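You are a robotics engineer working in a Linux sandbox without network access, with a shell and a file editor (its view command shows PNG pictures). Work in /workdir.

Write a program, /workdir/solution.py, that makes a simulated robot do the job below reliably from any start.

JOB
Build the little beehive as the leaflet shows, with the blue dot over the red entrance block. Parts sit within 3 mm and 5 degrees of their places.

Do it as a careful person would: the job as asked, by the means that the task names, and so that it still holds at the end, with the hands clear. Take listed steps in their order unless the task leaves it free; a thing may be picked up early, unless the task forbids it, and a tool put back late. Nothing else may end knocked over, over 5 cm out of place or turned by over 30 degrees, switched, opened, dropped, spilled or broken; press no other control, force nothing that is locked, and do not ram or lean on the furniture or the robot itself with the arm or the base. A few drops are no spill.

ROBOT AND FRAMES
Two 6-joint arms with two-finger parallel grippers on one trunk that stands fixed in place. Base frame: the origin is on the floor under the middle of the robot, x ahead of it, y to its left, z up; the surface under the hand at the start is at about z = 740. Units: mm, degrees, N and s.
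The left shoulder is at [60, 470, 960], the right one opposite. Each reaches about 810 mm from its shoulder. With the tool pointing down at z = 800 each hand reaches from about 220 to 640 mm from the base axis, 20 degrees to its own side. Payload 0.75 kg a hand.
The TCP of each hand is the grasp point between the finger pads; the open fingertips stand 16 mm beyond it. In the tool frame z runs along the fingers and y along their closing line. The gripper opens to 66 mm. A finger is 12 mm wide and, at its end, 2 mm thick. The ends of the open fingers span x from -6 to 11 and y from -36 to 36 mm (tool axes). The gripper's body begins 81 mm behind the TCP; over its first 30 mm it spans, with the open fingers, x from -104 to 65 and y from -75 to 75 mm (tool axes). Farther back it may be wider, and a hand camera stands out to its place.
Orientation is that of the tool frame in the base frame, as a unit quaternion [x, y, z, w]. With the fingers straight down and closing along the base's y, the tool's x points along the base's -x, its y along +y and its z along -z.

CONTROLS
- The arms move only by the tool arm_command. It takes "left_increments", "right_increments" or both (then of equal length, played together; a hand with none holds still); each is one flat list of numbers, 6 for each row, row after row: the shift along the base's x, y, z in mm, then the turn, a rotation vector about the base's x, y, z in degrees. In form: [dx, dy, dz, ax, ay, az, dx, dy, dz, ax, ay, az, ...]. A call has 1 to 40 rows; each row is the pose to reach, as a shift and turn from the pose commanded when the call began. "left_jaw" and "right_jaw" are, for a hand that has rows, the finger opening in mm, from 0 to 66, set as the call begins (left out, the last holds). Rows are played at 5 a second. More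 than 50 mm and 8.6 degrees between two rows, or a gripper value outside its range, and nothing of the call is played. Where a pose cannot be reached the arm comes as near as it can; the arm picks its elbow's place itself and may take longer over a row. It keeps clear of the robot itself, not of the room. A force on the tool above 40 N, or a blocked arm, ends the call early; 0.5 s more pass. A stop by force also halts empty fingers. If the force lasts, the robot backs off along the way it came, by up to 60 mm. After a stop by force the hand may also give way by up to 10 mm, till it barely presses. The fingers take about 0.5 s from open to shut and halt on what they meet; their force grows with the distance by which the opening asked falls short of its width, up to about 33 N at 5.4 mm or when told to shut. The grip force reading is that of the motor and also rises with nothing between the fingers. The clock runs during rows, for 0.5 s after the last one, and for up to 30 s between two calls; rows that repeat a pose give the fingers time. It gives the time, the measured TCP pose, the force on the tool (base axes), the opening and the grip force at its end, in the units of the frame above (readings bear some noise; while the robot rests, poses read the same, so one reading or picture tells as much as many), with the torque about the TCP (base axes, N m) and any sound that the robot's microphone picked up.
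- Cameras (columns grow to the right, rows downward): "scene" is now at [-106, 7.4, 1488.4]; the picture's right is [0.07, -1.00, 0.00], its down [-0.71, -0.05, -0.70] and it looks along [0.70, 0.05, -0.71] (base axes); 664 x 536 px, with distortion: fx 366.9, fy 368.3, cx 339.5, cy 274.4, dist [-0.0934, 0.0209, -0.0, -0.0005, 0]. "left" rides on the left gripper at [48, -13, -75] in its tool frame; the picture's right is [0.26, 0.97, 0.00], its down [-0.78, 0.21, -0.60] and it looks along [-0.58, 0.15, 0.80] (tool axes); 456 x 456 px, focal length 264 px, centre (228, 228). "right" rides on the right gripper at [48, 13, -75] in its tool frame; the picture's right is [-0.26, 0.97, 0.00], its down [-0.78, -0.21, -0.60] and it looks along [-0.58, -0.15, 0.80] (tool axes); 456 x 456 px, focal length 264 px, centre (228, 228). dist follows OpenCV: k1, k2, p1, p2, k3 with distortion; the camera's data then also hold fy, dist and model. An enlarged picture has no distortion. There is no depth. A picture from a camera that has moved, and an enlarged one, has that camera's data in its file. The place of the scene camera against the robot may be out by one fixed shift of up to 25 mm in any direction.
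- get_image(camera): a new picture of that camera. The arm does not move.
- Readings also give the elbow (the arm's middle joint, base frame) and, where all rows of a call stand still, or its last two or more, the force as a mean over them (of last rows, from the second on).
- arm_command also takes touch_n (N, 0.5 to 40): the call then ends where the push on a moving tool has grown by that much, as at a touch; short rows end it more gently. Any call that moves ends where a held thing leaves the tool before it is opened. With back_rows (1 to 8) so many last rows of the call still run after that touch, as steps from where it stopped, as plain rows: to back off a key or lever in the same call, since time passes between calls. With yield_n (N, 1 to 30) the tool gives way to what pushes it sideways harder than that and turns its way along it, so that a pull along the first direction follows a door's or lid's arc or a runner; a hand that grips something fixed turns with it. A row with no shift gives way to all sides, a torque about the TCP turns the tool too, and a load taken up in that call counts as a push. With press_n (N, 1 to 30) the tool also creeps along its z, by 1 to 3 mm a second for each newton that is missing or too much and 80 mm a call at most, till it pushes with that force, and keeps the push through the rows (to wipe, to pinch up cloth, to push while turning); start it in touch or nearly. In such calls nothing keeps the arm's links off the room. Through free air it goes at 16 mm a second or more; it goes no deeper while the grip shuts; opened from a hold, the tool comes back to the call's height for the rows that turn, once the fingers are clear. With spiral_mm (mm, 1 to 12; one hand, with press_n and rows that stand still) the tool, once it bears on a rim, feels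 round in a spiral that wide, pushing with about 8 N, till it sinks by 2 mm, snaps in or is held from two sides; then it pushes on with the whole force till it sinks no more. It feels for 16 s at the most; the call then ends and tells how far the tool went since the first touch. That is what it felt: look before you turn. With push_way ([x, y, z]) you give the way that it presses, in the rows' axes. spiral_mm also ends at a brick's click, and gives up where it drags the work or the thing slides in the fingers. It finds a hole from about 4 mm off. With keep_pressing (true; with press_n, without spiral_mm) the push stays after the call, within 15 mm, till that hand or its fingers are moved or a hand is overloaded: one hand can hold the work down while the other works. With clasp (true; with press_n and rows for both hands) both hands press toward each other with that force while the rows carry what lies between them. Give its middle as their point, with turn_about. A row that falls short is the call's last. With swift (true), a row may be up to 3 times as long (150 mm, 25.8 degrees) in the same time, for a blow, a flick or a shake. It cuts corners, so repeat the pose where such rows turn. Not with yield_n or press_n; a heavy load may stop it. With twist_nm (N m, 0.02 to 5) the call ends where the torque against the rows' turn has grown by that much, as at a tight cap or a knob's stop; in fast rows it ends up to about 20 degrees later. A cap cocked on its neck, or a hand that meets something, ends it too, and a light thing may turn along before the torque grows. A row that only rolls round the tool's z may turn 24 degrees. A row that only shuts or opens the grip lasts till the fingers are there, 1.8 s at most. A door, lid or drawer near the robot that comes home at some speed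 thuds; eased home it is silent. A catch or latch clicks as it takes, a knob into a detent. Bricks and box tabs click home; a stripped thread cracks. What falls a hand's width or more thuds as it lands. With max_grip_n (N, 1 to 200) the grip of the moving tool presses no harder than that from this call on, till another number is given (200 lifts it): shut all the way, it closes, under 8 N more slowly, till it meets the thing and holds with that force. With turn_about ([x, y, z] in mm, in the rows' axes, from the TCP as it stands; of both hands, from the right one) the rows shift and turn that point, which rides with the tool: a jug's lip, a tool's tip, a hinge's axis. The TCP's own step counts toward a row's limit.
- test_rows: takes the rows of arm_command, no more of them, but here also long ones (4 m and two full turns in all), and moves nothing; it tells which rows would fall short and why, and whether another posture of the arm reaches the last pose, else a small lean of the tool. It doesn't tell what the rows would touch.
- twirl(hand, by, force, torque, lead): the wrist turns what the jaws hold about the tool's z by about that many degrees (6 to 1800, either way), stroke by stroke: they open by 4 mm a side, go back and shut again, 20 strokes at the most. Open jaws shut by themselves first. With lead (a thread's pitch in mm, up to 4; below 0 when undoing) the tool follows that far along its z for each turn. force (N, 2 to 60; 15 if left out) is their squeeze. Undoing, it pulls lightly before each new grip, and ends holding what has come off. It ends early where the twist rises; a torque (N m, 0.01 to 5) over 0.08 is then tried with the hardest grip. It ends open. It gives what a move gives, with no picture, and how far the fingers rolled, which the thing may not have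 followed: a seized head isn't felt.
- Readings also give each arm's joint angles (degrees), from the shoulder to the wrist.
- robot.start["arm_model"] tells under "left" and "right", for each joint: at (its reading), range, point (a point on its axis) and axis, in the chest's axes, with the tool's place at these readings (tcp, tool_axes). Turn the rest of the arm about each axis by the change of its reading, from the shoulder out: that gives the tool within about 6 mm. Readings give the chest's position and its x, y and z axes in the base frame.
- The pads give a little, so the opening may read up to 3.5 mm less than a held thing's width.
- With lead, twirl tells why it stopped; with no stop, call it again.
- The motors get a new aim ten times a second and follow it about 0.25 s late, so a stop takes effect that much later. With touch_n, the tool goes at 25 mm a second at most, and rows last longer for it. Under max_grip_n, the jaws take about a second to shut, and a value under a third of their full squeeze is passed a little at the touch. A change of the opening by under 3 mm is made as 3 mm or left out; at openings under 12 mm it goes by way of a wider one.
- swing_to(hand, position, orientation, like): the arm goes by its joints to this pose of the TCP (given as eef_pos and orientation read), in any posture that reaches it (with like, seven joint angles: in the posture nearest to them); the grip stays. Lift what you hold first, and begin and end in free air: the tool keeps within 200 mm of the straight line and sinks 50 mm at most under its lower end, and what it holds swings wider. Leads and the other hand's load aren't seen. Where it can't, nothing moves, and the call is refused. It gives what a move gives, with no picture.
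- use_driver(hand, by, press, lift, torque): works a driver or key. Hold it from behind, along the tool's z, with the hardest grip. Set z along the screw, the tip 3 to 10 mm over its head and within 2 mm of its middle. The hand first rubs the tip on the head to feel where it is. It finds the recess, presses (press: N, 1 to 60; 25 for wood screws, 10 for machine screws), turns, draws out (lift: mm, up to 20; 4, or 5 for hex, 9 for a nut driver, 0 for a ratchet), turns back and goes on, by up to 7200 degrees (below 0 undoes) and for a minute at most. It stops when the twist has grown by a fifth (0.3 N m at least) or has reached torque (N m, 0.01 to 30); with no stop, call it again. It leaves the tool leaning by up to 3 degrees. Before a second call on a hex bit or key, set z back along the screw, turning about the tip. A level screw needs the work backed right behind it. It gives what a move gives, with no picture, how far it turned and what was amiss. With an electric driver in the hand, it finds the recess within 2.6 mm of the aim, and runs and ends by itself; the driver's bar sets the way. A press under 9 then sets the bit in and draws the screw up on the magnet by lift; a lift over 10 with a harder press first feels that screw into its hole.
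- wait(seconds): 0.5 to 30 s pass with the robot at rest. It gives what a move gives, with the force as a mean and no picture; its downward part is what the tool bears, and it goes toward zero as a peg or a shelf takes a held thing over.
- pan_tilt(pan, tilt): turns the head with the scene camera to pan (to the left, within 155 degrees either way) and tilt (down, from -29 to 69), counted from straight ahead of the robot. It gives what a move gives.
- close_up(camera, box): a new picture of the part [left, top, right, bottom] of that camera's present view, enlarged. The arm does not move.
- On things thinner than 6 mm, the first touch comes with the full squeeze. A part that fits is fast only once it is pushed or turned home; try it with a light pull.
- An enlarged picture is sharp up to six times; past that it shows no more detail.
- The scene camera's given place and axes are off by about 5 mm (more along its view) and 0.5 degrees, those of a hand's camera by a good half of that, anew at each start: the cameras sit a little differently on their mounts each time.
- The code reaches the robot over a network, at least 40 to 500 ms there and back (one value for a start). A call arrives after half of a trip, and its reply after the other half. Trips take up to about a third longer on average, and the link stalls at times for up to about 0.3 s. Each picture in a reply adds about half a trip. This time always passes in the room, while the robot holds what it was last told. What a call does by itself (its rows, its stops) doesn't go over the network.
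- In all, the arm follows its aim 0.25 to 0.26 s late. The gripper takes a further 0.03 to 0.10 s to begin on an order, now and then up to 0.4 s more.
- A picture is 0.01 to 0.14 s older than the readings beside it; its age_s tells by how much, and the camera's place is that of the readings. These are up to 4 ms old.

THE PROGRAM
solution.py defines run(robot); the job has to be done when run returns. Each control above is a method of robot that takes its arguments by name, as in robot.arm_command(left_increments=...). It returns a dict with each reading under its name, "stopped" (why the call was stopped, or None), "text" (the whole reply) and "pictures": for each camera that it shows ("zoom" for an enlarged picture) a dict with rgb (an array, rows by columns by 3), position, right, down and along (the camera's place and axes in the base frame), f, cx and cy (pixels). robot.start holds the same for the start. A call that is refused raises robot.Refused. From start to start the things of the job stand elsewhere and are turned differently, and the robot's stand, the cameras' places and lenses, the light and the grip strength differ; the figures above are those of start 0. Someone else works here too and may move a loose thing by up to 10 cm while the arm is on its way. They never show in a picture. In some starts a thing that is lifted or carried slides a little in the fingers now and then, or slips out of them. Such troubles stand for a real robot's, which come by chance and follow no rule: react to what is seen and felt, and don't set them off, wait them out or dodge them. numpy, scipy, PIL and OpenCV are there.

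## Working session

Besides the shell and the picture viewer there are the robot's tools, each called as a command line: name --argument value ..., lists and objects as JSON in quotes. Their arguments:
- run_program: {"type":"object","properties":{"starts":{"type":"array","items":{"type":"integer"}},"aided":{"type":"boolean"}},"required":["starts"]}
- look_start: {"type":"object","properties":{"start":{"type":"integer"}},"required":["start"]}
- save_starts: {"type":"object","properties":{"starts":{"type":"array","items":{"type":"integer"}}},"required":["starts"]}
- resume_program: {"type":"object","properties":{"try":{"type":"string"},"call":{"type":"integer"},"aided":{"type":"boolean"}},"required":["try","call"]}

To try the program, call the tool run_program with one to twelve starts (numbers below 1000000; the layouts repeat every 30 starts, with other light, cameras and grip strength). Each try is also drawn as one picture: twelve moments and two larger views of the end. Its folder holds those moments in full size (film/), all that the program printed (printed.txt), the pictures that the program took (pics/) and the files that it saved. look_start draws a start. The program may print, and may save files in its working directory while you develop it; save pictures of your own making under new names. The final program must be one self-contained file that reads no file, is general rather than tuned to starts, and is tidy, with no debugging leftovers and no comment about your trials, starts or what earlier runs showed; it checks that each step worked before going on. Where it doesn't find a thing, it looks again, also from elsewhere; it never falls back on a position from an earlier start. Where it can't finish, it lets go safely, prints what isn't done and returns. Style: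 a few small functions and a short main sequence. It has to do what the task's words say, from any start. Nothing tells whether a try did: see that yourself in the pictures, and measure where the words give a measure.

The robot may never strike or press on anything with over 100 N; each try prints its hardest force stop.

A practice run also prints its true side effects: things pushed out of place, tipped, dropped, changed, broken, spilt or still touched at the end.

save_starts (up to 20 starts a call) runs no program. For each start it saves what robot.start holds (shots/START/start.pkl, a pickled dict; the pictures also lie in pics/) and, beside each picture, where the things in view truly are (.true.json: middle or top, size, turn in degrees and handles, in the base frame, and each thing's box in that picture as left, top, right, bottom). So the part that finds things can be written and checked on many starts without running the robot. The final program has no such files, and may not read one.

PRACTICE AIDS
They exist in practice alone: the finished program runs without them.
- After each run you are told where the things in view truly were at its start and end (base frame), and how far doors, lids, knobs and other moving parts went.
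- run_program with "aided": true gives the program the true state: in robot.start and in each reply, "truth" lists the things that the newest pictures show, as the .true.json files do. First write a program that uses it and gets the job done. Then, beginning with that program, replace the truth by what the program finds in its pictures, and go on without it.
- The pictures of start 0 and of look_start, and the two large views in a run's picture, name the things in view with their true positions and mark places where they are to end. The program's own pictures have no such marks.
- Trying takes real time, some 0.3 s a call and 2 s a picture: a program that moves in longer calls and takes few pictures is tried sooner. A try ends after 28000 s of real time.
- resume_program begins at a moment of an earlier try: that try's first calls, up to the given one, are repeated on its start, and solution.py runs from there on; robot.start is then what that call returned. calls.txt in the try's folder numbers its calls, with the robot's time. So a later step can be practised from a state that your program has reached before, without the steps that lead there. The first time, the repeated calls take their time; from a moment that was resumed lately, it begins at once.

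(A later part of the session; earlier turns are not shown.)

```bash
cd /workdir && cat src/f_find.py src/g_plan.py
```

```text
# ---------------------------------------------------------------- finding things anywhere on the table

CELL = 6
AREA = np.stack(np.meshgrid(np.arange(140, 900, CELL), np.arange(-680, 740, CELL), indexing='ij'), -1)
NOWHERE = move(z=-5000)
LOOKS_LIKE = np.eye(len(COLOURS), dtype=np.float32)
LOOKS_LIKE[[WOOD, WHITE, GREY, GREY, COMB, COMB, COMB], [WHITE, GREY, ROBOT, WHITE, ROBOT, TABLE, WOOD]] = 0.8, *[0.5] * 6


def area_pixels(view, height):
    return view.project(np.dstack([AREA, np.full(AREA.shape[:2], TABLE_Z + height)]))[0]


def colour_labels(view):
    """For each pixel the material nearest to its colour, judged against the colour of the table."""
    def nearest(colours, table):
        costs = [(colours - c).var(-1) + 0.03 * (colours - c).mean(-1) ** 2 for c in COLOURS - COLOURS[TABLE] + table]
        return np.argmin(costs, axis=0).astype(np.uint8)

    colours, pixels = np.log(view.smooth), area_pixels(view, 0)[15:-30, 30:-20]
    samples, table = lookup(colours, pixels)[view.shows(pixels)], COLOURS[TABLE]
    for _ in range(4):
        table = np.median(np.vstack([samples[nearest(samples, table) == TABLE], table]), axis=0)
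    return nearest(colours, table)


def table_top(view, labels):
    """Which cells of the area lie within the outline of the table."""
    pixels = area_pixels(view, 0)
    bare = np.uint8((lookup(np.float32(labels == TABLE), pixels) > 0.5) & view.shows(pixels))
    _, patches, stats, _ = cv2.connectedComponentsWithStats(cv2.morphologyEx(bare, cv2.MORPH_OPEN, np.ones((5, 5))))
    cells = cv2.findNonZero(np.uint8((patches > 0) & (stats[patches, cv2.CC_STAT_AREA] > 300)))
    return np.zeros_like(bare) if cells is None else cv2.fillConvexPoly(np.zeros_like(bare), cv2.convexHull(cells), 1)


def safe_ground(top, bodies):
    """The cells between these bodies, and those close to them that lie well within the table's outline."""
    cells = (np.vstack([apply(body.pose, body.shape.corners) for body in bodies])[:, 1::-1] - AREA[0, 0, ::-1]) / CELL
    inside = cv2.fillConvexPoly(np.zeros_like(top), cv2.convexHull(cells.astype(np.int32)), 1)
    return inside | cv2.dilate(inside, np.ones((17, 17))) & cv2.erode(top, np.ones((7, 7)))


def likely_spots(world, view, labels, body, count=5):
    """Places where a patch of the body's colour and size shows that no other body accounts for."""
    likeness = LOOKS_LIKE[[b.shape.materials[0] for b in world.riders(body)]].max(0)
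    pixels = area_pixels(view, body.shape.middle[2])
    mask = lookup(likeness[labels], pixels) * view.shows(pixels) * table_top(view, labels)
    mask[mask > 0] *= cast(world.others(), view.camera.pose[:3, 3], view.rays(pixels[mask > 0]))[2] == TABLE
    size = body.shape.radius / CELL
    heat = cv2.GaussianBlur(mask, (0, 0), 0.4 * size) - 0.7 * cv2.GaussianBlur(mask, (0, 0), 0.8 * size)
    least = max(0.02, 0.3 * heat.max())
    for _ in range(count):
        if heat.max() > least:
            spot = AREA[np.unravel_index(heat.argmax(), heat.shape)]
            heat[norm(AREA - spot, axis=2) < 0.8 * body.shape.radius] = 0
            yield spot


def rating(edges, labels, offsets=np.zeros((1, 1, 2)), stride=1):
    """How well the picture shows these edges and the colours beside them, at each pixel offset."""
    count = sum(map(len, edges))
    every, scores = slice(None, None, 1 + count * offsets.size // 300000), [np.zeros((1, *offsets.shape[:2]))]
    for e in edges:
        scores.append(agreement(e, every, offsets, stride))
        for side, material in zip((-4, 4), e.beside):
            where = (e.pixels() + side * e.across)[every, None, None] + offsets + 0.5
            u, v = np.moveaxis(np.clip(where, 0, e.view.size - 1).astype(int), -1, 0)
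            scores[-1] += 0.25 * LOOKS_LIKE[material[every, None, None], labels[v, u]]
    return np.vstack(scores).mean(0) * count / (count + 25)


def slide(world, view, labels, body, T, half=14):
    """Slide the body over the table from pose T to where it agrees best with the view."""
    world.put(body, T)
    (pixel,), (depth,) = view.project([body.middle])
    stride = np.clip(np.round(0.6 * body.shape.radius * view.f / depth / half), 1, 9)
    grid = stride * np.stack(np.meshgrid(*[np.arange(-half, half + 1)] * 2), -1)
    scores = rating(edges_of(world, [view], world.riders(body)), labels, grid, stride)
    ray, eye = view.rays(pixel + grid.reshape(-1, 2)[[scores.argmax()]])[0], view.camera.pose[:3, 3]
    return scores.max(), move(*eye + ray * (body.middle - eye)[2] / min(ray[2], -0.1) - body.middle) @ T


def best_fit(world, views, body, guesses, spread, labels=None):
    """Fit the body from each guess and keep the best. Gives its support."""
    start = world.state()
    results = [(0, 0, start)]
    for T in guesses:
        world.restore(start)
        world.put(body, T, body.parent)
        world.loosen(body, spread)
        borne = fit(world, views, world.riders(body))
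        looks = 0 if labels is None else rating(edges_of(world, views, world.riders(body)), labels).item()
        results.append((borne + 2 * looks, borne, world.state()))
    _, borne, state = max(results, key=lambda result: result[0])
    world.restore(state)
    return borne


def locate(world, view, body, stances):
    """Search the whole view for the body, resting on the table in one of these stances. Gives its support."""
    world.put(body, NOWHERE)
    labels = colour_labels(view)
    guesses = [move(*spot, TABLE_Z) @ stance for spot in likely_spots(world, view, labels, body) for stance in stances]
    for kept in (16, 6):
        slid = sorted((slide(world, view, labels, body, T) for T in guesses), key=lambda guess: -guess[0])
        guesses = [T for _, T in slid[:kept]]
    return best_fit(world, [view], body, guesses, (8, 8, 0.1, 0, 0, 5), labels)


# ---------------------------------------------------------------- planning

Hold = namedtuple('Hold', 'point heading width tilt cost')
HOLDS = {
    'block': [*[Hold((x, 0, 13), 0, 15, 50, abs(x) / 40) for x in (0, -21, 21)], Hold((0, 0, 11.5), 90, 60, 50, 2)],
    'box': [Hold((4, y, 95), 0, 7.2, 40, 0) for y in (-61.4, 61.4)],
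    'screen': [Hold((0, y, 112), 90, 5, 70, abs(y) / 30) for y in (0, -45, 45)],
    'feeder': [Hold((0, 0, 104), 0, 4, 20, 0), *[Hold((x, 0, 106), 0, 4, 30, 0.5) for x in (-6, 6)],
               *[Hold((x, 0, 108.5), 0, 4, 35, 1.5) for x in (-6, 6)], Hold((0, 0, 102), 90, 36, 50, 0.5),
               *[Hold((0, y, z), 90, 36, 80, 1) for y in (-34, 34) for z in (70, 100)]],
    'frame': [Hold((0, 0, 97), 90, 8, 50, 0), Hold((0, 0, 99.5), 90, 8, 50, 1.5),
              *[Hold((0, y, 83), 90, 20, 70, 1) for y in (-47, 47)]],
    'board': [Hold((0, 0, 19), heading, 24, 50, 0) for heading in range(0, 180, 15)],
    'roof': [Hold((0, 0, 67), 0, 18, 40, 0)],
}
STANDS_ALONE = ('block', 'feeder', 'board', 'roof', 'box')
FITS_LOOSELY = ('feeder', 'frame')
CAN_BE_PASSED = ('screen', 'feeder', 'frame')
MEETINGS, MEETING_COSTS = zip(*[(move(x, y, 1050) @ rx(lean) @ rz(yaw), 2 + abs(lean) / 100 + abs(y) / 700) for x, y, yaw, lean
                                in product((290, 370), (-70, 0, 70), range(0, 360, 20), (-20, 0, 20))])
FRAME_SLOTS = [move(x, 0, 12) for x in range(-100, 61, 40)]
PAD = move(3.5, 0, 10)
BACK = move(z=-50)
PLAYS = {18: 0, 12: 0.1, 8: 0.4, 6: 0.8, 4: 1.6, 2: 2.8, 1: 4}
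LEAST_PLAY = 6
HAND_GAP = 20
Grasp = namedtuple('Grasp', 'local width cost')
Visit = namedtuple('Visit', 'cost reach grasp jaw seat')
Plan = namedtuple('Plan', 'cost take meeting leave')
cost_of = attrgetter('cost')


def grasps(part):
    """Tool poses on a part, in its frame. Leaning a little, with the camera on top, shows the most."""
    for hold, turn in product(HOLDS[part.name], (0, 180)):
        for tilt in range(-hold.tilt, hold.tilt + 1, 10):
            T = tool(hold.point, hold.heading + turn, tilt) @ inv(PAD)
            if room(fingers_at(T, hold.width + 6) + [(SHAPES['palm'], T)], [(part.shape, np.eye(4))], 2) > 0.8:
                yield Grasp(T, hold.width, hold.cost + ((tilt - 10) / 40) ** 2)


def lift_for(world, part, T):
    """How far a part has to rise from pose T to be clear of all that stands close by."""
    near = [other for other in world.others(part) if other[0].materials[0] != ROBOT and other[0] is not SHAPES['leaflet']
            and room([(part.shape, T)], [other], 15) < 15]
    top = max([apply(U, shape.corners)[:, 2].max() for shape, U in near], default=TABLE_Z)
    return top - TABLE_Z - headroom([(part.shape, T)]) + 22


def hover(arm, part, T, grip, height):
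    """The tool pose that holds a part this high over pose T. A loosely fitting part leans toward an arm that is short."""
    T = move(z=height) @ T
    way = arm.base.local[:3, 3] - apply(T @ grip, (0, 0, -200))
    lean = np.clip((norm(way) - 580) / 4.5, 0, 13 * (height / 150) ** 2 * (part.name in FITS_LOOSELY))
    return pose(T[:3, 3], lean * unit(np.cross((0, 0, 1), way))) @ move(*-T[:3, 3]) @ T @ grip


class Seat(namedtuple('Seat', 'on local gates')):
    """A part's place on another body (or on the table), and the heights over it at which the part could catch."""

    def pose(self, height=0):
        return move(z=height) @ (self.on.pose if self.on else np.eye(4)) @ self.local

    def height(self, part):
        return (inv(self.pose()) @ part.pose)[2, 3]

    def miss(self, part):
        return apply(inv(self.pose()), part.middle) - part.shape.middle

    def aim(self, arm, height, offset=(0, 0)):
        return hover(arm, arm.load, self.pose() @ move(*offset), inv(arm.load.local), height)


def stations(arm, part, T, grip, lift):
    """Tool poses with the part at T, drawn back from it, and with the part lifted."""
    return [T @ grip, T @ grip @ BACK, *[hover(arm, part, T, grip, share * lift) for share in (0.6, 1)]]


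def visit(reach, grasp, part, seat, lift, obstacles):
    """What it takes to fetch or leave a part at a seat with this grasp; None where that cannot be done."""
    poses = stations(reach.arm, part, seat.pose(), grasp.local, lift)
    cost, poses = reach.strain(*poses), [*poses, between(*poses[:2], 0.4)]
    if cost == np.inf:
        return None
    limbs = [solid for U in poses for solid in reach.limbs(reach.angles(U)) + fingers_at(U, grasp.width + LEAST_PLAY)[2:]]
    cramp = 1 - leeway(limbs, obstacles, 12) / 12
    for play in PLAYS if cramp < 0.75 else ():
        fingers = [solid for U in poses for solid in fingers_at(U, grasp.width + play)]
        if grasp.width + play <= WIDE and leeway(fingers, obstacles, 2) >= 0.5 + play / 12:
            jaw = max(grasp.width + max(play, LEAST_PLAY), 12)
            return Visit(cost + grasp.cost / 2 + 6 * cramp ** 2 + PLAYS[play], reach, grasp, jaw, seat)


def visits(rig, part, seats, choices):
    """The possible visits to these seats with these choices of (reach, grasp), the best first."""
    obstacles, lifts = rig.around(part), [lift_for(rig.world, part, seat.pose()) for seat in seats if choices]
    found = [visit(*choice, part, seat, lift, obstacles) for seat, lift in zip(seats, lifts) for choice in choices]
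    return sorted(filter(None, found), key=cost_of)


def joined(takes, endings):
    """Plans that begin with one of these visits and go on like one of these plans, the best first."""
    plans = [plan._replace(cost=take.cost + plan.cost, take=take) for take, plan in product(takes, endings)
             if take.reach is plan.take.reach and take.grasp is plan.take.grasp]
    return sorted(plans, key=cost_of)


def direct(leaves):
    """Endings in which the hand that has the part also leaves it."""
    return [Plan(leave.cost, leave, None, leave) for leave in leaves]


def hands_clear(a, b):
    """Whether two hands have room beside each other in these visits to one part."""
    fingers = [fingers_at(v.grasp.local, v.grasp.width + max(PLAYS)) for v in (a, b)]
    palms = [[(SHAPES['palm'], v.grasp.local)] for v in (a, b)]
    return (room(palms[0], palms[1] + fingers[1], HAND_GAP) >= HAND_GAP
            and room(palms[1], fingers[0], HAND_GAP) >= HAND_GAP and room(*fingers, 12) >= 12)


def passed(rig, part, givers, leaves):
    """Endings in which the hand that has the part passes it to the other one in the air."""
    obstacles, strains = rig.around(part), {}
    poses = [T @ move(z=-part.shape.high[2]) for T in MEETINGS]
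    for giver in givers if part.name in CAN_BE_PASSED else ():
        for taker in islice((v for v in leaves if v.reach is not giver.reach and hands_clear(giver, v)), 1):
            for v in (giver, taker):
                if id(v) not in strains:
                    strains[id(v)] = np.array([v.reach.strain(T @ v.grasp.local, T @ v.grasp.local @ BACK) for T in poses])
            costs = MEETING_COSTS + strains[id(giver)] + strains[id(taker)]
            for k in costs.argsort()[:min(12, np.isfinite(costs).sum())]:
                limbs = [v.reach.limbs(v.reach.angles(poses[k] @ v.grasp.local)) for v in (giver, taker)]
                if room(*limbs) >= HAND_GAP and room([(part.shape, poses[k]), *limbs[0], *limbs[1]], obstacles) >= 25:
                    yield Plan(taker.cost + costs[k], giver, poses[k], taker)
                    break


def free_seats(rig, part, groups, count=1000):
    """Empty slots of the rack for a frame, else free spots of the table within reach of some visit of each group."""
    obstacles, points = rig.around(part), np.insert(AREA[rig.table > 0], 2, TABLE_Z + 14, axis=1)
    for seat in [Seat(rig.things['rack'], T, [18]) for T in FRAME_SLOTS if part.name == 'frame']:
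        if all(norm(seat.miss(frame)) > 25 for frame in rig.frames):
            yield seat
    for group in groups:
        points = points[np.any([norm((points - r.base[:3, 3])[:, :2], axis=1) < 700 for r in {v.reach for v in group}], 0)]
    for shape, T in obstacles:
        points = points[shape.clearance(apply(inv(T), points)) > part.shape.high[:2].min() + 12]
    for x, y, _ in RNG.permutation(np.repeat(points, 8, axis=0))[:count * (part.name in STANDS_ALONE)]:
        T = move(x, y, TABLE_Z) @ rz(RNG.uniform(0, 360))
        if rig.on_table(apply(T, 0.7 * part.shape.corners)) and room([(part.shape, T)], obstacles, 12) >= 12:
            yield Seat(None, T, [0])


def visits_like(rig, part, seat, some):
    """Visits to a seat with the three grasps among these visits that suit it best."""
    costs = np.array([v.cost + v.reach.strain(seat.pose() @ v.grasp.local) for v in some])
    return visits(rig, part, [seat], [(some[k].reach, some[k].grasp) for k in costs.argsort()[:3] if costs[k] < np.inf])


def stopovers(rig, part, takes, endings):
    """Plans that first set the part down where it can be taken as one of the endings needs it."""
    onward = [plan.take._replace(cost=plan.cost) for plan in endings]
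    for seat in free_seats(rig, part, (takes, onward)) if endings else ():
        for rest in joined(visits_like(rig, part, seat, onward), endings)[:1]:
            for plan in joined(takes, direct(visits_like(rig, part, seat, takes)))[:1]:
                yield plan._replace(cost=plan.cost + rest.cost + 3)


def takes_of(rig, part):
    """All ways to get the part into a hand, and all choices of (reach, grasp)."""
    reaches, holder = {arm: Reach(arm) for arm in rig.arms}, rig.holder(part)
    choices = list(product(reaches.values(), grasps(part)))
    if not holder:
        return visits(rig, part, [Seat(None, part.pose, [])], choices), choices
    held = reaches[holder], Grasp(inv(part.local), holder.opening + 1, 0)
    return [Visit(0, *held, None, None)], choices + [held]


def choose_plan(rig, part, seats):
    """The best way to bring a part to one of these seats, or else a step nearer to that; None if there is none."""
    takes, choices = takes_of(rig, part)
    leaves, grips = visits(rig, part, seats, choices), [Visit(0, *choice, None, None) for choice in choices]
    plans = joined(takes, direct(leaves))
    for worth, more in ((4, lambda: joined(takes, islice(passed(rig, part, takes, leaves), 6))),
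                        (6, lambda: stopovers(rig, part, takes, direct(leaves))),
                        (9, lambda: stopovers(rig, part, takes, list(passed(rig, part, grips, leaves))))):
        if takes and all(plan.cost > worth for plan in plans):
            plans += islice(more(), 25)
    return min(plans, key=cost_of, default=None)


def clearing_plan(rig, part, seats):
    """Another part that stands in the way of this one, and a plan that sets it aside."""
    wanted = [(part.shape, T) for T in (part.pose, seats[0].pose())]
    for other in (rig.things[name] for name in STANDS_ALONE):
        there, gap = other.local, room([(other.shape, other.pose)], wanted, 200)
        if other is not part and other.parent is None and gap < 200:
            other.local = NOWHERE
            helps, other.local = choose_plan(rig, part, seats), there
            takes, plans = takes_of(rig, other)[0] if helps else [], []
            for seat in free_seats(rig, other, [takes]) if takes else ():
                if room([(other.shape, seat.pose())], wanted, 300) > gap + 60:
                    plans += joined(takes, direct(visits_like(rig, other, seat, takes)))
            if plans:
                return other, min(plans, key=lambda plan: plan.cost + apart(there, plan.leave.seat.pose(), 200, 90))
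    raise Trouble(f'no hand can bring the {part.name} to its place')


def spaced(reach, corners):
    """Joint angles along a chain of postures, as far apart as the rows of a call may be."""
    fine = np.vstack([np.linspace(a, b, 16) for a, b in zip(corners, corners[1:])])
    poses = [reach.pose(angles) for angles in fine]
    way = np.cumsum([0] + [apart(A, B, 32, 5.5) + 1e-6 for A, B in zip(poses, poses[1:])])
    return list(np.transpose([np.interp(eased(way[-1]) * way[-1], way, column) for column in fine.T]))


def detours(reach, start, goal):
    """Chains of postures from start to goal, the plainest first."""
    def raised(angles, height, aside=(0, 0)):
        T = reach.pose(angles)
        inward = height * np.interp(angles[2], (30, 70), (0.5, 0)) * unit((reach.base - T)[:2, 3])
        higher = reach.angles(move(*inward + aside, height) @ T)
        return np.clip(angles + (higher - angles + 180) % 360 - 180, *LIMITS.T)

    yield [start, goal]
    for height in (40, 90, 160):
        up, over = raised(start, height), raised(goal, height)
        yield from ([start, up, goal], [start, over, goal], [start, up, over, goal])
    for size in np.linspace(5, 40, 150):
        up, over = (raised(end, RNG.uniform(0, 200), RNG.normal(0, size, 2)) for end in (start, goal))
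        yield [start, up, np.clip((up + over) / 2 + RNG.normal(0, size, 6), *LIMITS.T), over, goal]


def travel(arm, goal):
    """Go through free air to these joint angles."""
    reach, obstacles = Reach(arm), arm.world.others(arm.links[0])

    def clearance(angles):
        return leeway(reach.solids(angles), obstacles, 25)

    ends = [(angles, clearance(angles) - 3) for angles in (arm.angles, goal)]
    for corners in detours(reach, arm.angles, goal):
        path = spaced(reach, corners)
        if all(clearance(q) >= min(22, *[least + 0.4 * norm(q - end) for end, least in ends]) for q in RNG.permutation(path)):
            return arm.play(path)
    raise Trouble(f'the {arm.name} arm finds no free way')


def viewpoint(rig, arm, points, keep_off=()):
    """Joint angles from which this arm's camera sees the points best, from another side than the scene camera."""
    reach, centre, options = Reach(arm), np.mean(points, axis=0), []
    obstacles = rig.world.others(arm.links[0]) + list(keep_off)
    scene_way = unit(centre - rig.scene.body.pose[:3, 3])
    for heading, tilt, distance, roll in product(range(0, 360, 20), (30, 45, 60, 75), (250, 330, 420, 520), (-50, 0, 50)):
        T = tool(centre, heading, tilt - 15) @ rz(roll) @ move(z=-distance) @ ry(15) @ move(-48, 0, 75)
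        way = unit(centre - apply(T, (48, 0, -75)))
        options.append((reach.strain(T) + distance / 500 - norm(np.cross(way, scene_way))
                        + norm(reach.angles(T) - arm.angles) / 600, T))
    best = (np.inf, arm.rest)
    for cost, T in sorted(options, key=lambda option: option[0]):
        if cost < best[0]:
            solids, eye = reach.solids(reach.angles(T)), apply(T, (48, 0, -75))
            if leeway(solids, obstacles, 50) >= 50:
                hidden = cast(obstacles, eye, unit(points - eye))[0] < norm(points - eye, axis=1) - 3
                best = min(best, (cost + 3 * hidden.mean(), reach.angles(T)), key=lambda option: option[0])
    return best[1]
```

```bash
cd /workdir && cat src/h_skill.py src/i_main.py
```

```text
# ---------------------------------------------------------------- looking

ON_TABLE = np.array([1, 1, 0.05, 0.02, 0.02, 0.5])
IN_SLOT = np.array([1, 1, 0.3, 0.3, 1, 0.5])
IN_HAND = np.array([1, 0.15, 1, 0.5, 1.2, 0.4])
LOOKOUTS = [((400, 360, 1040), 60, 30), ((330, 140, 1030), 10, 40), ((390, 200, 1040), -110, 30),
            ((330, 120, 1020), 180, 20), ((500, 150, 1050), -80, 25), ((540, 400, 1050), -60, 25)]
SEEN, CLEARLY_SEEN = 0.3, 0.56


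class Rig:
    """The robot, and the things of the job."""

    def __init__(self, robot):
        self.world = world = World()
        self.arms = [Arm(robot, world, name) for name in ('left', 'right')]
        world.add('trunk', parent=self.arms[0].base)
        for arm in self.arms[::-1]:
            arm.swing_to_rest()
        robot.pan_tilt(pan=5, tilt=52)
        picture = robot.get_image(camera='scene')['pictures']['scene']
        turn = Rotation.from_matrix(np.transpose([picture[k] for k in ('right', 'down', 'along')])).as_rotvec(degrees=True)
        self.scene = Camera(robot, 'scene', world.add('eye', pose(picture['position'], turn), None, (11, 11, 13, 0.5, 0.5, 0.5)))
        self.things = {name: world.add(name, NOWHERE, None, np.zeros(6))
                       for name in ('roof', 'feeder', 'leaflet', 'box', 'rack', 'floor', 'board', 'block')}
        self.things['screen'] = world.add('screen', move(100, 0, 12) @ ry(2), self.things['rack'], 2 * IN_SLOT)
        self.frames = [world.add('frame', T, self.things['rack'], IN_SLOT) for T in FRAME_SLOTS]
        self.table = None

    def other(self, arm):
        return self.arms[arm is self.arms[0]]

    def holder(self, part):
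        return next((arm for arm in self.arms if arm.load is part), None)

    def around(self, part):
        """Shape and pose of everything but the arms and this part."""
        return self.world.others(part, *[arm.links[0] for arm in self.arms])

    def loose(self):
        return [body for body in (*self.things.values(), *self.frames) if body.parent is None]

    def on_table(self, points):
        cells = np.clip((points[:, :2] - AREA[0, 0]) / CELL, 0, np.array(AREA.shape[:2]) - 1).astype(int)
        return self.table[cells[:, 0], cells[:, 1]].all()


def outline_of(*bodies):
    return np.vstack([apply(body.pose, body.shape.points) for body in bodies])


def views_of(points, cameras):
    return [view for view in (camera.view(points) for camera in cameras) if view]


def track(world, views, body, spread, frame=None):
    """Fit a body that should be near its believed place, and farther off if it is not. Gives its support."""
    start, results = world.state(), []
    for factor, doubt in ((1, 0), (3, 0.02), (8, 0.05)):
        world.restore(start)
        world.loosen(body, factor * spread, frame)
        results.append((fit(world, views, world.riders(body)) - doubt, world.state()))
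        if results[-1][0] > CLEARLY_SEEN:
            break
    borne, state = max(results, key=lambda result: result[0])
    world.restore(state if borne > SEEN else start)
    return borne


def go_to_lookout(arm, lookout):
    (x, y, z), heading, tilt = lookout
    travel(arm, Reach(arm).angles(tool((x, y * arm.side, z), heading * arm.side, tilt)))


def retire(arm):
    if np.abs(arm.angles - arm.rest).max() > 5:
        travel(arm, arm.rest)


def open_wide(arm):
    if arm.opening < WIDE - 5:
        arm.grip(WIDE)


def vantages(rig):
    """The scene camera with both arms out of its way, then the cameras of the free hands from place to place."""
    for arm in rig.arms:
        retire(arm)
    yield rig.scene
    for arm in rig.arms:
        for lookout in () if arm.load else LOOKOUTS[3:] + LOOKOUTS[:3]:
            go_to_lookout(arm, lookout)
            open_wide(arm)
            yield arm.camera
        retire(arm)


def dot_is_wrong(world, view, box):
    """Whether the view shows the blue dot on the box's back, or none on its front."""
    spots, eye = apply(box.pose, [(0, -66, 45), (0, 66, 45)]), view.camera.pose[:3, 3]
    pixels = view.project(spots)[0]
    seen = view.shows(pixels) & (cast(world.others(), eye, unit(spots - eye))[0] > norm(spots - eye, axis=1))
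    red, _, blue = lookup(view.smooth, pixels).T
    return (seen & ((blue > 1.4 * red) != (True, False))).any()


def spot(rig, camera, view, body):
    """Look for a body all over one view, and make sure of it in an enlarged one."""
    world, yaws = rig.world, range(-130, -49, 10) if body.name == 'leaflet' else range(0, 360, 12)
    if locate(world, view, body, [rz(yaw) for yaw in yaws]) > 0.15:
        views, turns = views_of(outline_of(*world.riders(body)), [camera]), [0, 180] if body.name == 'floor' else [0]
        if body.name == 'box' and any(dot_is_wrong(world, near, body) for near in views):
            turns = [180]
        if best_fit(world, views, body, [body.pose @ rz(turn) for turn in turns], 6 * ON_TABLE) > SEEN:
            return True
    world.put(body, NOWHERE)
    return False


def find(rig, body):
    if not any(spot(rig, camera, camera.view(), body) for camera in vantages(rig)):
        raise Trouble(f'the {body.name} is nowhere to be seen')


def calibrate(rig, arm):
    """Learn where the hand camera sits from the fingers, and the arm's errors from the things on the table."""
    world = rig.world
    things = [b for b in (*rig.things.values(), *rig.frames) if b.name != 'leaflet']
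    for lookout in LOOKOUTS[:4]:
        go_to_lookout(arm, lookout)
        views = [arm.camera.view()]
        for bodies in (arm.fingers[:2], things):
            start = world.state()
            for _ in range(4):
                if fit(world, views, bodies) > 0.48:
                    break
                world.restore(start)
    retire(arm)


def survey(rig):
    view = rig.scene.view()
    missing = [body for body in rig.loose() if not spot(rig, rig.scene, view, body)]
    for arm in rig.arms:
        calibrate(rig, arm)
    for body in missing:
        find(rig, body)
    rig.table = safe_ground(table_top(view, colour_labels(view)), rig.loose())


def review(rig):
    """Find anew whatever no longer stands where it did."""
    view, gone = rig.scene.view(), []
    for body in rig.loose():
        edges = edges_of(rig.world, [view], rig.world.riders(body))
        if body.pose[2, 3] < 0 or (sum(map(len, edges)) > body.shape.radius / 2 and support(edges) < 0.25):
            gone.append(body)
    for body in gone:
        find(rig, body)


def watch_load(rig, arm, views, factor):
    """See how the part lies in the fingers."""
    if not arm.holds() or track(rig.world, views, arm.load, factor * IN_HAND, arm.hand.pose @ PAD) < SEEN:
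        raise Trouble(f'the {arm.load.name} is not in the {arm.name} hand as it should be')


def watch_part(rig, part, cameras):
    """See where a part is, whether it stands on the table, sits in something or is held."""
    views = views_of(outline_of(part), cameras)
    if rig.holder(part):
        return watch_load(rig, rig.holder(part), views, 1.5)
    stand = next(body for body in rig.loose() if part.rides_on(body))
    if track(rig.world, views, stand, ON_TABLE) < SEEN or (part.parent and track(rig.world, views, part, IN_SLOT) < SEEN):
        raise Trouble(f'the {part.name} is not where it was')


# ---------------------------------------------------------------- handling

FEELERS = np.array([(0, 0), (0, 0), (1, 1), (-1, -1), (0, 0), (1, -1), (-1, 1), (0, 0), (2, 2), (-2, -2), (2, -2), (-2, 2)]) * 0.8


def make_way(arm, solids):
    if room(Reach(arm).solids(arm.angles), solids, 60) < 60:
        retire(arm)


def swept(visit, part, T, lift):
    """What the arm and the part take up on a visit to pose T."""
    reach, grip = visit.reach, visit.grasp.local
    return [solid for U in stations(reach.arm, part, T, grip, lift)
            for solid in (*reach.limbs(reach.angles(U)), *fingers_at(U, WIDE), (part.shape, U @ inv(grip)))]


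def close_on(rig, arm, part, grasp, jaw):
    """Bring the open hand to the part, steered by the cameras, and take hold of it."""
    cameras, expected = [arm.camera, rig.scene], part.pose
    travel(arm, Reach(arm).angles(part.pose @ grasp.local @ BACK))
    arm.grip(jaw)
    for back, tolerance in ((22, 2.5), (0, 1.1)):
        watch_part(rig, part, cameras)
        if apart(expected, part.pose, 15, 10) > 1:
            raise Trouble(f'the {part.name} has moved')
        arm.settle(part.pose @ grasp.local @ move(z=-back), tolerance)
    arm.grip(0)
    if not grasp.width - 4 < arm.opening < grasp.width + 3:
        raise Trouble(f'the {arm.name} hand missed the {part.name}')
    arm.load, arm.held_width = part, arm.opening
    rig.world.put(part, part.pose, arm.hand)
    rig.world.loosen(part, (0.7, 1, 0.7, 2, 1, 1.5), arm.hand.pose @ PAD)


def let_go(arm, jaw):
    arm.grip(min(jaw, WIDE))
    arm.load = None
    arm.line(arm.hand.pose @ BACK)


def lift_out(arm):
    """Raise the load till it is clear of all that stands close by."""
    part, T, lift = arm.load, arm.load.pose, lift_for(arm.world, arm.load, arm.load.pose)
    for height in np.arange(lift, 3, -45)[::-1]:
        arm.line(hover(arm, part, T, inv(part.local), height), 7, free=height == lift)


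def pick(rig, part, visit):
    arm = visit.reach.arm
    make_way(rig.other(arm), swept(visit, part, part.pose, lift_for(rig.world, part, part.pose)))
    close_on(rig, arm, part, visit.grasp, visit.jaw)
    lift_out(arm)


def hand_over(rig, part, plan):
    giver, taker = plan.take.reach.arm, plan.leave.reach.arm
    make_way(taker, swept(plan.take, part, plan.meeting, 0))
    travel(giver, Reach(giver).angles(plan.meeting @ inv(part.local)))
    watch_part(rig, part, [giver.camera, rig.scene])
    close_on(rig, taker, part, plan.leave.grasp, min(plan.leave.grasp.width + max(PLAYS), WIDE))
    let_go(giver, giver.opening + 14)


def look_at_seat(rig, arm, seat, factor):
    """See with all three cameras how the held part stands to its seat."""
    lower = apply(seat.pose(max(0, seat.height(arm.load) - 50)), arm.load.shape.points)
    views = views_of(np.vstack([outline_of(arm.load), lower]), [arm.camera, rig.other(arm).camera, rig.scene])
    if seat.on and track(rig.world, views, rig.things['floor'], 0.5 * ON_TABLE) < SEEN:
        raise Trouble('the hive is not where it was')
    watch_load(rig, arm, views, factor)


def sink(arm, seat, offset):
    """Lower the part in short steps, each of which shows whether it has caught. Tells whether it got home."""
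    while True:
        now = seat.height(arm.load)
        gate = max(g for g in (*seat.gates, -np.inf) if g < now + 1.5)
        goal = max(gate - 5 if now < gate + 8 else max(gate + 4, now - 16), -1.5)
        arm.line(seat.aim(arm, goal, offset), 3.5, free=False)
        if goal < 0 or seat.height(arm.load) > goal + 3:
            return seat.height(arm.load) < 2


def centre(arm, seat):
    """Where the part has come down beside the middle of its seat, raise it a little and set it down again."""
    offset = np.zeros(2)
    for tolerance in (1.2, 1.3, 1.5, 1.7):
        if norm(seat.miss(arm.load)[:2]) > tolerance:
            arm.line(seat.aim(arm, 4, offset), 3.5, free=False)
            offset -= 0.5 * seat.miss(arm.load)[:2]
            arm.line(seat.aim(arm, -1.5, offset), 2.5, free=False)
            offset -= 0.3 * seat.miss(arm.load)[:2]


def insert(rig, arm, seat):
    """Lower the part into its seat. Where it catches, raise it a little, look again and feel round."""
    part, height = arm.load, seat.gates[0] + 6
    look_at_seat(rig, arm, seat, 2)
    arm.settle(seat.aim(arm, max(height, seat.height(part))), 2)
    for count, offset in enumerate(FEELERS):
        arm.line(seat.aim(arm, height), 5, free=count == 0)
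        if not offset.any():
            look_at_seat(rig, arm, seat, 1)
        if height > seat.gates[0] + 2:
            arm.settle(seat.aim(arm, height - 1.5, offset))
        if sink(arm, seat, offset):
            return centre(arm, seat)
        height = seat.height(part) + 6
    raise Trouble(f'the {part.name} does not go into its place')


def place(rig, part, visit):
    arm, seat, lift = visit.reach.arm, visit.seat, lift_for(rig.world, part, visit.seat.pose())
    watcher, solids = rig.other(arm), swept(visit, part, seat.pose(), lift)
    points = apply(seat.pose(seat.gates[0] + 7), part.shape.points)
    travel(watcher, viewpoint(rig, watcher, points, [solid for solid in solids if solid[0] is not part.shape]))
    open_wide(watcher)
    travel(arm, Reach(arm).angles(seat.aim(arm, lift)))
    insert(rig, arm, seat)
    rig.world.put(part, part.pose, seat.on)
    rig.world.loosen(part, (1.5, 1.5, 1.5, 1, 1, 1))
    let_go(arm, visit.jaw)
    watch_part(rig, part, [arm.camera, watcher.camera, rig.scene])


def withdraw(rig, arm):
    """Take the hand out of whatever it was doing, with its load if it still has one."""
    if arm.load and not arm.holds():
        rig.world.put(arm.load, NOWHERE)
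        arm.load = None
    if arm.load:
        lift_out(arm)
    elif room(fingers_at(arm.hand.pose, arm.opening), rig.world.others(arm.links[0])) < 15:
        let_go(arm, max(arm.opening + LEAST_PLAY, 14))


def recover(rig):
    for arm in sorted(rig.arms, key=lambda arm: arm.load is not None):
        withdraw(rig, arm)
        retire(arm)
    review(rig)


# ---------------------------------------------------------------- the job

def is_seated(part, seats):
    middle = move(*part.shape.middle)
    return any(part.parent is seat.on and apart(seat.pose() @ middle, part.pose @ middle, 2.3, 3.5) < 1 for seat in seats)


def handiest(rig, parts, seats):
    """Of some like parts the one to take next, and the plan for it."""
    options = []
    for part in [part for part in parts if part.parent is not rig.things['rack']][:1] or parts:
        if all(plan.cost > 5.5 for _, plan in options):
            options += [(part, plan) for plan in [choose_plan(rig, part, seats)] if plan]
    return min(options, key=lambda option: option[1].cost) if options else clearing_plan(rig, part, seats)


def carry(rig, part, plan):
    if not rig.holder(part):
        pick(rig, part, plan.take)
    if plan.meeting is not None:
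        hand_over(rig, part, plan)
    place(rig, part, plan.leave)


def fit_part(rig, parts, seat):
    """Bring one of these like parts to the seat, see that it sits there and strike it off the list."""
    seats = [seat] if parts[0].name == 'box' else [seat, seat._replace(local=seat.local @ rz(180))]
    prepare = review
    for _ in range(6):
        try:
            prepare(rig)
            carry(rig, *handiest(rig, parts, seats))
            prepare = review
        except Trouble:
            prepare = recover
        for part in parts:
            if is_seated(part, seats):
                return parts.remove(part)
    raise Trouble(f'the {parts[0].name} does not sit in its place')


def leaflet_steps(rig):
    things, frames = {name: [body] for name, body in rig.things.items()}, list(rig.frames)
    floor, box = rig.things['floor'], rig.things['box']
    return [(things['block'], Seat(floor, move(0, -57.5, 23.8), [16])),
            (things['box'], Seat(floor, move(z=39.7), [12])),
            (things['screen'], Seat(box, move(50, 0, -16), [110, 84])),
            (things['feeder'], Seat(box, move(74.5, 0, -16), [126, 100])),
            *[(frames, Seat(box, move(x, 0, 5.8), [26, 7])) for x in (-80, 32, -52, 4, -24)],
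            (things['board'], Seat(box, move(z=105), [5])),
            (things['roof'], Seat(box, move(z=95), [20]))]


def run(robot):
    rig = Rig(robot)
    survey(rig)
    for parts, seat in leaflet_steps(rig):
        fit_part(rig, parts, seat)
    for arm in rig.arms:
        retire(arm)
```

```bash
cd /workdir && cat dev_tail.py build.sh ev.sh lg.sh ov.py dv.py tplan.py why.py; ls runs; df -h . | tail -1; du -sh runs
```

```text
# ================================================================ development only
import time as _time, pickle as _pickle, traceback as _tb, os as _os, functools as _ft
np.set_printoptions(precision=1, suppress=True, linewidth=200)
_S = dict(depth=0, n=0, truth=[], rig=None, t=0, pic=0, log=None, shots=0)
def _log(*a):
    if _S['log'] is None: _S['log'] = open(_DIR + 'log.txt', 'w', buffering=1)
    print(f"{_S['n']:4d} {_S['t']:5.0f} " + ' ' * _S['depth'] + ' '.join(str(x) for x in a), file=_S['log'])
_DIR = ''
class _Robot:
    def __init__(s, r):
        s.r, s.start, s.Refused, s.rec = r, r.start, r.Refused, []
        s.rec.append(('start', {}, r.start))
    def __getattr__(s, name):
        def call(**kw):
            try: reply = getattr(s.r, name)(**kw)
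            except s.Refused as e:
                _log('REFUSED', name, e); s.rec.append((name, kw, str(e))); raise
            _S['n'] += 1; _S['t'] = reply.get('time', _S['t'])
            if reply.get('truth') and reply.get('pictures'): _S['truth'] = reply['truth']
            keep = {k: v for k, v in reply.items() if k not in ('pictures', 'text')}
            if reply.get('pictures'):
                keep['pictures'] = {k: dict(p, rgb=None, sum=int(p['rgb'].sum())) for k, p in reply['pictures'].items()}
                for p in reply['pictures'].values(): p['n'] = _S['n']
            s.rec.append((name, kw, keep))
            if name == 'arm_command':
                for h in ('left', 'right'):
                    if h + '_increments' in kw:
                        r = np.reshape(kw[h + '_increments'], (-1, 6))
                        extra = {k: v for k, v in kw.items() if 'increments' not in k}
                        _log('.', h[0], len(r), r[-1], extra or '', 'at', reply[h + '_eef_pos'], 'F', reply[h + '_contact_force'], 'op', reply[h + '_opening'], reply[h + '_finger_force'],
                             reply['stopped'] or '', *[f'{k}={v}' for k, v in reply.items() if 'sound' in k or 'heard' in k])
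            elif name != 'close_up': _log('.', name, reply.get('stopped') or '')
            new = set(reply) - _S.setdefault('keys', set(s.start) | {'truth'})
            new = {k for k in new if 'times' not in k and 'allow' not in k and 'mean' not in k}
            if new: _S['keys'] |= new; _log('NEWKEYS', {k: reply[k] for k in new})
            return reply
        return call
def _p(T):
    return f"{T[:3,3]} {Rotation.from_matrix(T[:3,:3]).as_euler('xyz',degrees=True)}"
def _name(x):
    if isinstance(x, (Body, Arm, Camera)): return x.name
    if isinstance(x, (int, float, np.floating)): return f'{x:.2f}'
    if isinstance(x, str): return x
    if isinstance(x, list) and x and isinstance(x[0], Body): return x[0].name
    if isinstance(x, Grasp): return f'G({x.width},{apply(x.local@PAD,(0,0,0))},tilt {np.degrees(np.arcsin(x.local[2,0])):.0f},side {np.degrees(np.arcsin(x.local[2,1])):.0f})'
    if isinstance(x, Visit): return f'V({x.reach.arm.name} {x.cost:.1f} {_name(x.grasp)})'
    if isinstance(x, Plan): return f'P({x.cost:.1f} {_name(x.take)} {"-" if x.meeting is None else _p(x.meeting)} {_name(x.leave)} {_p(x.leave.seat.pose())})'
    return ''
def _trace(fn):
    @_ft.wraps(fn)
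    def w(*a, **k):
        _log('>', fn.__name__, *filter(None, map(_name, a))); _S['depth'] += 1; t = _time.process_time()
        try: r = fn(*a, **k)
        except Exception as e:
            _log('!', fn.__name__, repr(e)); raise
        finally: _S['depth'] -= 1
        if _name(r) or _time.process_time() - t > 5: _log('<', fn.__name__, _name(r), f'cpu {_time.process_time()-t:.1f}')
        return r
    return w
_View_init = View.__init__
def _vi(s, picture, camera):
    _View_init(s, picture, camera); s.n = picture.get('n', 0)
View.__init__ = _vi
def _shot(world, views, bodies, tag):
    if not views: return
    _S.setdefault('snaps', []).append(dict(n=_S['n'], views=[(v.n, v.camera.pose) for v in views], solids=[(b.name, b.pose) for b in world.solids]))
def _true(body):
    c = [t for t in (_S['truth']['things'] if isinstance(_S['truth'], dict) else _S['truth']) if t['name'].endswith(body.name)]
    if not c: return ''
    t = min(c, key=lambda t: norm(np.array(t['centre']) - body.middle))
    return f"TRUE d={np.array(t['centre'])-body.middle} yaw {t['yaw']} tilt {t['tilt']} z {t['foot_top_z']}"
def _seen(fn):
    def w(world, views, body, *a, **k):
        before = body.pose; r = fn(world, views, body, *a, **k)
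        views = views if isinstance(views, list) else [views]
        _log('=', fn.__name__, body.name, f'{r:.2f}', [round(float(support(edges_of(world, [v], world.riders(body)))), 2) for v in views], _p(body.pose), 'd', twist(inv(before) @ body.pose), _true(body))
        _shot(world, views, [b for b in world.solids if b.shape.materials[0] != ROBOT or 'finger' in b.name], fn.__name__)
        return r
    return w
for _n in _TRACED.split():
    if _n in globals(): globals()[_n] = _trace(globals()[_n])
track, best_fit = _seen(track), _seen(best_fit)
_fit = fit
def fit(world, views, bodies):
    import sys
    r = _fit(world, views, bodies)
    if sys._getframe(1).f_code.co_name not in ('track', 'best_fit'):
        _log('= fit', len(bodies), f'{r:.2f}'); _shot(world, views, [b for b in world.solids if b.shape.materials[0] != ROBOT or 'finger' in b.name], 'fit')
    return r
_settle = Arm.settle
def _st(s, T, *a, **k):
    _settle(s, T, *a, **k); _log('settled', twist(inv(T) @ s.hand.pose).round(2).tolist(), 'q', s.angles)
Arm.settle = _st
_play = Arm.play
def _pl(s, path, free=True, **k):
    r = dict(n=_S['n'], arm=s.name, start=s.angles, cmd0=s.command, goal=path[-1], before=path[max(0, len(path) - 4)], rows=len(path), sag=s.sag, fric=s.friction, free=free, opts=k, load=s.load and s.load.name)
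    _play(s, path, free, **k); _S.setdefault('plays', []).append(dict(r, cmd=s.command, end=s.angles))
Arm.play = _pl
_centre = centre
def centre(arm, seat):
    a, n = seat.miss(arm.load), _S['n']; _centre(arm, seat)
    if _S['n'] > n: _log('CENTRE', arm.load.name, (_S['n'] - n) // 2, a, seat.miss(arm.load))
_sink = sink
def sink(arm, seat, offset):
    a = twist(inv(seat.pose()) @ arm.load.pose); r = _sink(arm, seat, offset)
    _log('SINK', arm.load.name, bool(r), offset, 'from', a, 'to', twist(inv(seat.pose()) @ arm.load.pose)); return r
_is_seated = is_seated
def is_seated(part, seats):
    m = move(*part.shape.middle); r = _is_seated(part, seats)
    if part.parent is not _S['rig'].things['rack']: _log('SEATED', part.name, r, min((twist(inv(s.pose() @ m) @ part.pose @ m) for s in seats), key=norm), _true(part))
    return r
_Rig_init = Rig.__init__
def _ri(s, robot):
    _S['rig'] = s; _Rig_init(s, robot)
Rig.__init__ = _ri
_steps = leaflet_steps
def leaflet_steps(rig):
    return [s for k, s in enumerate(_steps(rig)) if _ONLY is None or k in _ONLY]
_run = run
def run(robot):
    r = _Robot(robot); t = _time.process_time()
    try: _run(r)
    except Exception:
        _log(_tb.format_exc()); print(_tb.format_exc()[-400:])
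    finally:
        rig = _S['rig']
        if rig and hasattr(rig, 'frames'):
            for arm in rig.arms: _log(arm.name, 'errors', Reach(arm).errors, 'base', twist(inv(arm.nominal) @ arm.base.local), 'sag', arm.sag.round(2).tolist(), 'fric', arm.friction.round(2).tolist())
            for b in (*rig.things.values(), *rig.frames): _log('END', b.name, _p(b.pose), 'rel', _p(inv(rig.things['floor'].pose) @ b.pose))
        _pickle.dump(_S.get('plays', []), open(_DIR + 'plays.pkl', 'wb'))
        _pickle.dump(r.rec, open(_DIR + 'rec.pkl', 'wb'))
        _pickle.dump(list({s['n']: s for s in _S.get('snaps', [])}.values()), open(_DIR + 'snaps.pkl', 'wb'))
        print('calls', _S['n'], 'time', _S['t'], 'cpu', round(_time.process_time() - t))
#!/bin/bash
# build.sh [python list of step indices | None | final]
cd /workdir
cat src/?_*.py > solution.py
if [ "$1" != final ]; then
echo "_ONLY = ${1:-None}" >> solution.py
echo "_TRACED = 'survey calibrate find spot fit_part choose_plan clearing_plan pick close_on hand_over place look_at_seat insert let_go viewpoint travel recover review'" >> solution.py
cat dev_tail.py >> solution.py
fi
python -c "import ast;ast.parse(open('solution.py').read())" && wc -l solution.py
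#!/bin/bash
# ev.sh run : only the unusual events
for d in /workdir/runs/$1*; do echo "== $(basename $d) $(tail -1 $d/printed.txt)"; grep -E 'SINK \w+ False|SEATED \w+ False|! (fit_part|pick|place|hand_over|review|recover|survey|clearing_plan)|REFUSED|sound|heard|> find|stopped|left the|= track \w+ 0\.[0-3]' $d/log.txt | sed -E 's/ +/ /g; s/\[ /[/g; s/ \]/]/g' | cut -c1-${2:-200} | head -${3:-30}; done
#!/bin/bash
# lg.sh run from to [all]
f=$(ls -d /workdir/runs/*$1)/log.txt
if [ -z "$4" ]; then awk -v a=${2:-0} -v b=${3:-99999} '$1+0>=a && $1+0<=b' $f | grep -v -E 'NEWKEYS|\. [lr] 2 \[|> travel|< sink 1|settled' ; else awk -v a=$2 -v b=$3 '$1+0>=a && $1+0<=b' $f | grep -v NEWKEYS; fi | sed -E 's/ +/ /g; s/\[ /[/g; s/ \]/]/g' | cut -c1-260
exec(open('/workdir/dv.py').read())
def snap_world(s,P):
    w=World(); B=[w.add(n,T,None) for n,T in s['solids']]; V=[]
    for n,T in s['views']:
        v=View(load(P[n]),w.add('eye',T)); v.n=n; V.append(v)
    return w,V
if __name__=='__main__':
    run=glob.glob('/workdir/runs/*'+sys.argv[1])[0]; S=pickle.load(open(run+'/snaps.pkl','rb')); P=pics_of(sys.argv[1]); ims=[]
    for n in sys.argv[2:]:
        raw=n.endswith('r'); s=min(S,key=lambda s:abs(s['n']-int(n.rstrip('r')))); w,V=snap_world(s,P)
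        E=[] if raw else edges_of(w,V,[b for b in w.solids if b.shape.materials[0]!=ROBOT or 'finger' in b.name])
        for v in V:
            im=overlay(v,E); im=cv2.resize(im,None,fx=456/len(im),fy=456/len(im),interpolation=cv2.INTER_AREA)[:456]
            cv2.putText(im,str(v.n),(4,16),0,.5,(255,255,0),1,cv2.LINE_AA); ims.append(im)
    rows=[[]]
    for i in ims:
        if sum(c.shape[1] for c in rows[-1])+i.shape[1]>1600: rows.append([])
        rows[-1].append(i)
    rows=[np.hstack(r) for r in rows]; W=max(r.shape[1] for r in rows)
    Image.fromarray(np.vstack([np.pad(r,((0,0),(0,W-r.shape[1]),(0,0))) for r in rows])).save('/workdir/pics/a.png')
import pickle,json,time,sys,os,glob
os.environ['OMP_NUM_THREADS']='1'; os.environ['OPENBLAS_NUM_THREADS']='1'
from PIL import Image
for f in sorted(glob.glob('/workdir/src/?_*.py')): exec(compile(open(f).read(),f,'exec'))
np.set_printoptions(precision=2,suppress=True,linewidth=170)
def campose(p):
    T=np.eye(4); T[:3,:3]=Rotation.from_matrix(np.array([p['right'],p['down'],p['along']]).T).as_matrix(); T[:3,3]=p['position']; return T
def truth(s):
    th={}
    for c in ['scene','left','right']:
        for t in json.load(open(f'/workdir/shots/{s%30}/pics/000_{c}.true.json'))['things']: th[(t['name'],tuple(t['centre']))]=t
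    out=[]
    for t in th.values():
        n=t['name'].split()[-1]; sh=SHAPES[n]; T=move(*t['centre'])@rz(t['yaw'])@move(*-sh.middle); T[2,3]=t['foot_top_z'][0]
        if n=='screen': T=T@move(-4.3,0,0)@ry(4)
        out.append((n,T))
    return out
def overlay(view,edges,k=1):
    im=cv2.resize(view.rgb,None,fx=k,fy=k,interpolation=cv2.INTER_CUBIC).copy()
    for e in edges:
        if e.view is not view: continue
        off,clear=e.measure(3); sup=clear*np.exp(-.5*(off/np.hypot(.9,.45*e.scale))**2)
        for p,a,s in zip((e.pixels()+.5)*k-.5,e.across,sup):
            t=np.array([-a[1],a[0]])*1.5*k
            cv2.line(im,tuple(((p-t)*16).astype(int).tolist()),tuple(((p+t)*16).astype(int).tolist()),(0,255,255) if s>.4 else (255,0,255),1,cv2.LINE_AA,4)
    return im
def sheet(ims,n,out='/workdir/pics/a.png'):
    w=max(i.shape[1] for i in ims);h=max(i.shape[0] for i in ims)
    im=np.zeros((h*((len(ims)+n-1)//n),w*n,3),np.uint8)
    for k,i in enumerate(ims): im[h*(k//n):h*(k//n)+i.shape[0],w*(k%n):w*(k%n)+i.shape[1]]=i
    Image.fromarray(im).save(out)
def undist(p):
    K=np.array([[p['f'],0,p['cx']-.5],[0,p['fy'],p['cy']-.5],[0,0,1]]); N=K.copy(); N[1,1]=p['f']
    return dict(p,rgb=cv2.undistort(p['rgb'],K,np.array(p['dist']),None,N))
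def pics_of(run):
    run=glob.glob('/workdir/runs/*'+run)[0]; rec=pickle.load(open(run+'/rec.pkl','rb')); fs=sorted((f for f in glob.glob(run+'/pics/*.png') if '/000_' not in f),key=lambda f:int(os.path.basename(f).split('_')[0])); out={}; n=0
    for name,kw,r in rec[1:]:
        if not isinstance(r,dict): continue
        n+=1
        if r.get('pictures') and fs: out[n]=dict(list(r['pictures'].values())[0],file=fs.pop(0),camera=kw['camera'],n=n,truth=r.get('truth'))
    return out
def load(p): return dict(p,rgb=np.array(Image.open(p['file']).convert('RGB')))
exec(open('dv.py').read())
def fake_rig(s):
    st=pickle.load(open(f'shots/{s}/start.pkl','rb')); rig=Rig.__new__(Rig); w=rig.world=World(); rb=type('R',(),dict(start=st))
    rig.arms=[Arm(rb,w,n) for n in ('left','right')]
    w.add('trunk',parent=rig.arms[0].base)
    rig.scene=Camera(rb,'scene',w.add('eye',campose(st['pictures']['scene'])))
    TR=truth(s); names=[n for n,T in TR]
    if 'block' not in names: TR.append(('block',move(205,180,740)@rz(80)))
    if 'leaflet' not in names: TR.append(('leaflet',move(790,dict(TR)['floor'][1,3]-40,740)@rz(-90)))
    B=[w.add(n,T,None,np.zeros(6)) for n,T in TR]; rig.things={b.name:b for b in B}
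    rig.frames=sorted([b for b in B if b.name=='frame'],key=lambda b:-b.pose[1,3])
    rig.table=safe_ground(pickle.load(open('tables.pkl','rb'))[s],B)
    for f in rig.frames: w.put(f,f.pose,rig.things['rack'])
    for a in rig.arms:
        a.base.local=a.base.local@move(*RNG.normal(0,(4,4,2)))
        for k,b in zip(LINKS,a.links): b.local=b.local@pose(turn=np.multiply(k.axis,RNG.normal(0,k.error)))
    return rig
def gdesc(v):
    G=v.grasp.local; return f"{v.reach.arm.name[0]}{np.degrees(np.arcsin(G[2,0])):.0f}/{v.grasp.width:.0f}"+(f'j{v.jaw-v.grasp.width:.0f}' if v.jaw-v.grasp.width<11 else '')
if __name__=='__main__':
  for s in eval(sys.argv[1]):
    rig=fake_rig(s); out=[]; t=time.time()
    for n,(parts,seat) in enumerate(leaflet_steps(rig)):
        seats=[seat] if parts[0].name=='box' else [seat,seat._replace(local=seat.local@rz(180))]; part=parts[0]
        for k in range(3 if len(sys.argv)<3 or n in eval(sys.argv[2]) else 0):
            try: o,p=handiest(rig,parts,seats)
            except Trouble: out.append(part.name+' ***'); break
            out.append(f"{o.name[:2]} {p.cost:.1f} {gdesc(p.take)}"+('>'+gdesc(p.leave) if p.meeting is not None else ''))
            if any(x is p.leave.seat for x in seats): part=o; break
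            out[-1]+=f' STOP{p.leave.seat.pose()[:2,3].round()}'; rig.world.put(o,p.leave.seat.pose(),p.leave.seat.on)
        rig.world.put(part,seat.pose(),seat.on); parts.remove(part)
    print(s,round(time.time()-t),'|'.join(out),flush=True)
import sys; A=sys.argv[1:]; __name__='x'; exec(open('/workdir/tplan.py').read())
NAME={id(v):k for k,v in SHAPES.items()}
def worst(solids,obs):
    r=[(room([a],[b]),NAME[id(a[0])],NAME[id(b[0])]) for a in solids for b in obs]+[(headroom([a]),NAME[id(a[0])],'table') for a in solids]
    m=min(r); return f'{m[0]:.1f} {m[1]}/{m[2]}'
rig=fake_rig(int(A[0]))
for k,(parts,seat) in enumerate(leaflet_steps(rig)):
    part=parts.pop(0)
    if k==int(A[1]):
        obs=rig.around(part)
        for nm,T in (('take',part.pose),('leave',seat.pose())):
            if nm not in A[2:]: continue
            for arm in rig.arms:
                r=Reach(arm)
                for g in grasps(part):
                    P=stations(arm,part,T,g.local,lift_for(rig.world,part,T)); c=r.strain(*P)
                    if r.strain(P[0])<np.inf:
                        print(nm,arm.name[0],g.width,apply(g.local@PAD,(0,0,0)).round(),f'tilt {np.degrees(np.arcsin(g.local[2,0])):.0f} strain {c:.1f}',[round(float(r.strain(p)),1) for p in P],r.angles(P[0]).round(),'|',
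                          worst([s for U in P for s in r.limbs(r.angles(U))+fingers_at(U,g.width+6)[2:]],obs),'|',worst([s for U in P for s in fingers_at(U,g.width+6)[:2]],obs))
        break
    rig.world.put(part,seat.pose(),seat.on)
002_start1
004_start0
005_start0
006_start12
006_start2
006_start5
007_start12
007_start2
007_start7
008_start2
008_start4
008_start9
009_start2
009_start4
009_start9
010_start4
010_start9
011_start13
011_start2
012_start0
012_start14
012_start15
012_start18
012_start2
012_start22
/dev/vda        252G  2.4G   79G   3% /
822M	runs
```

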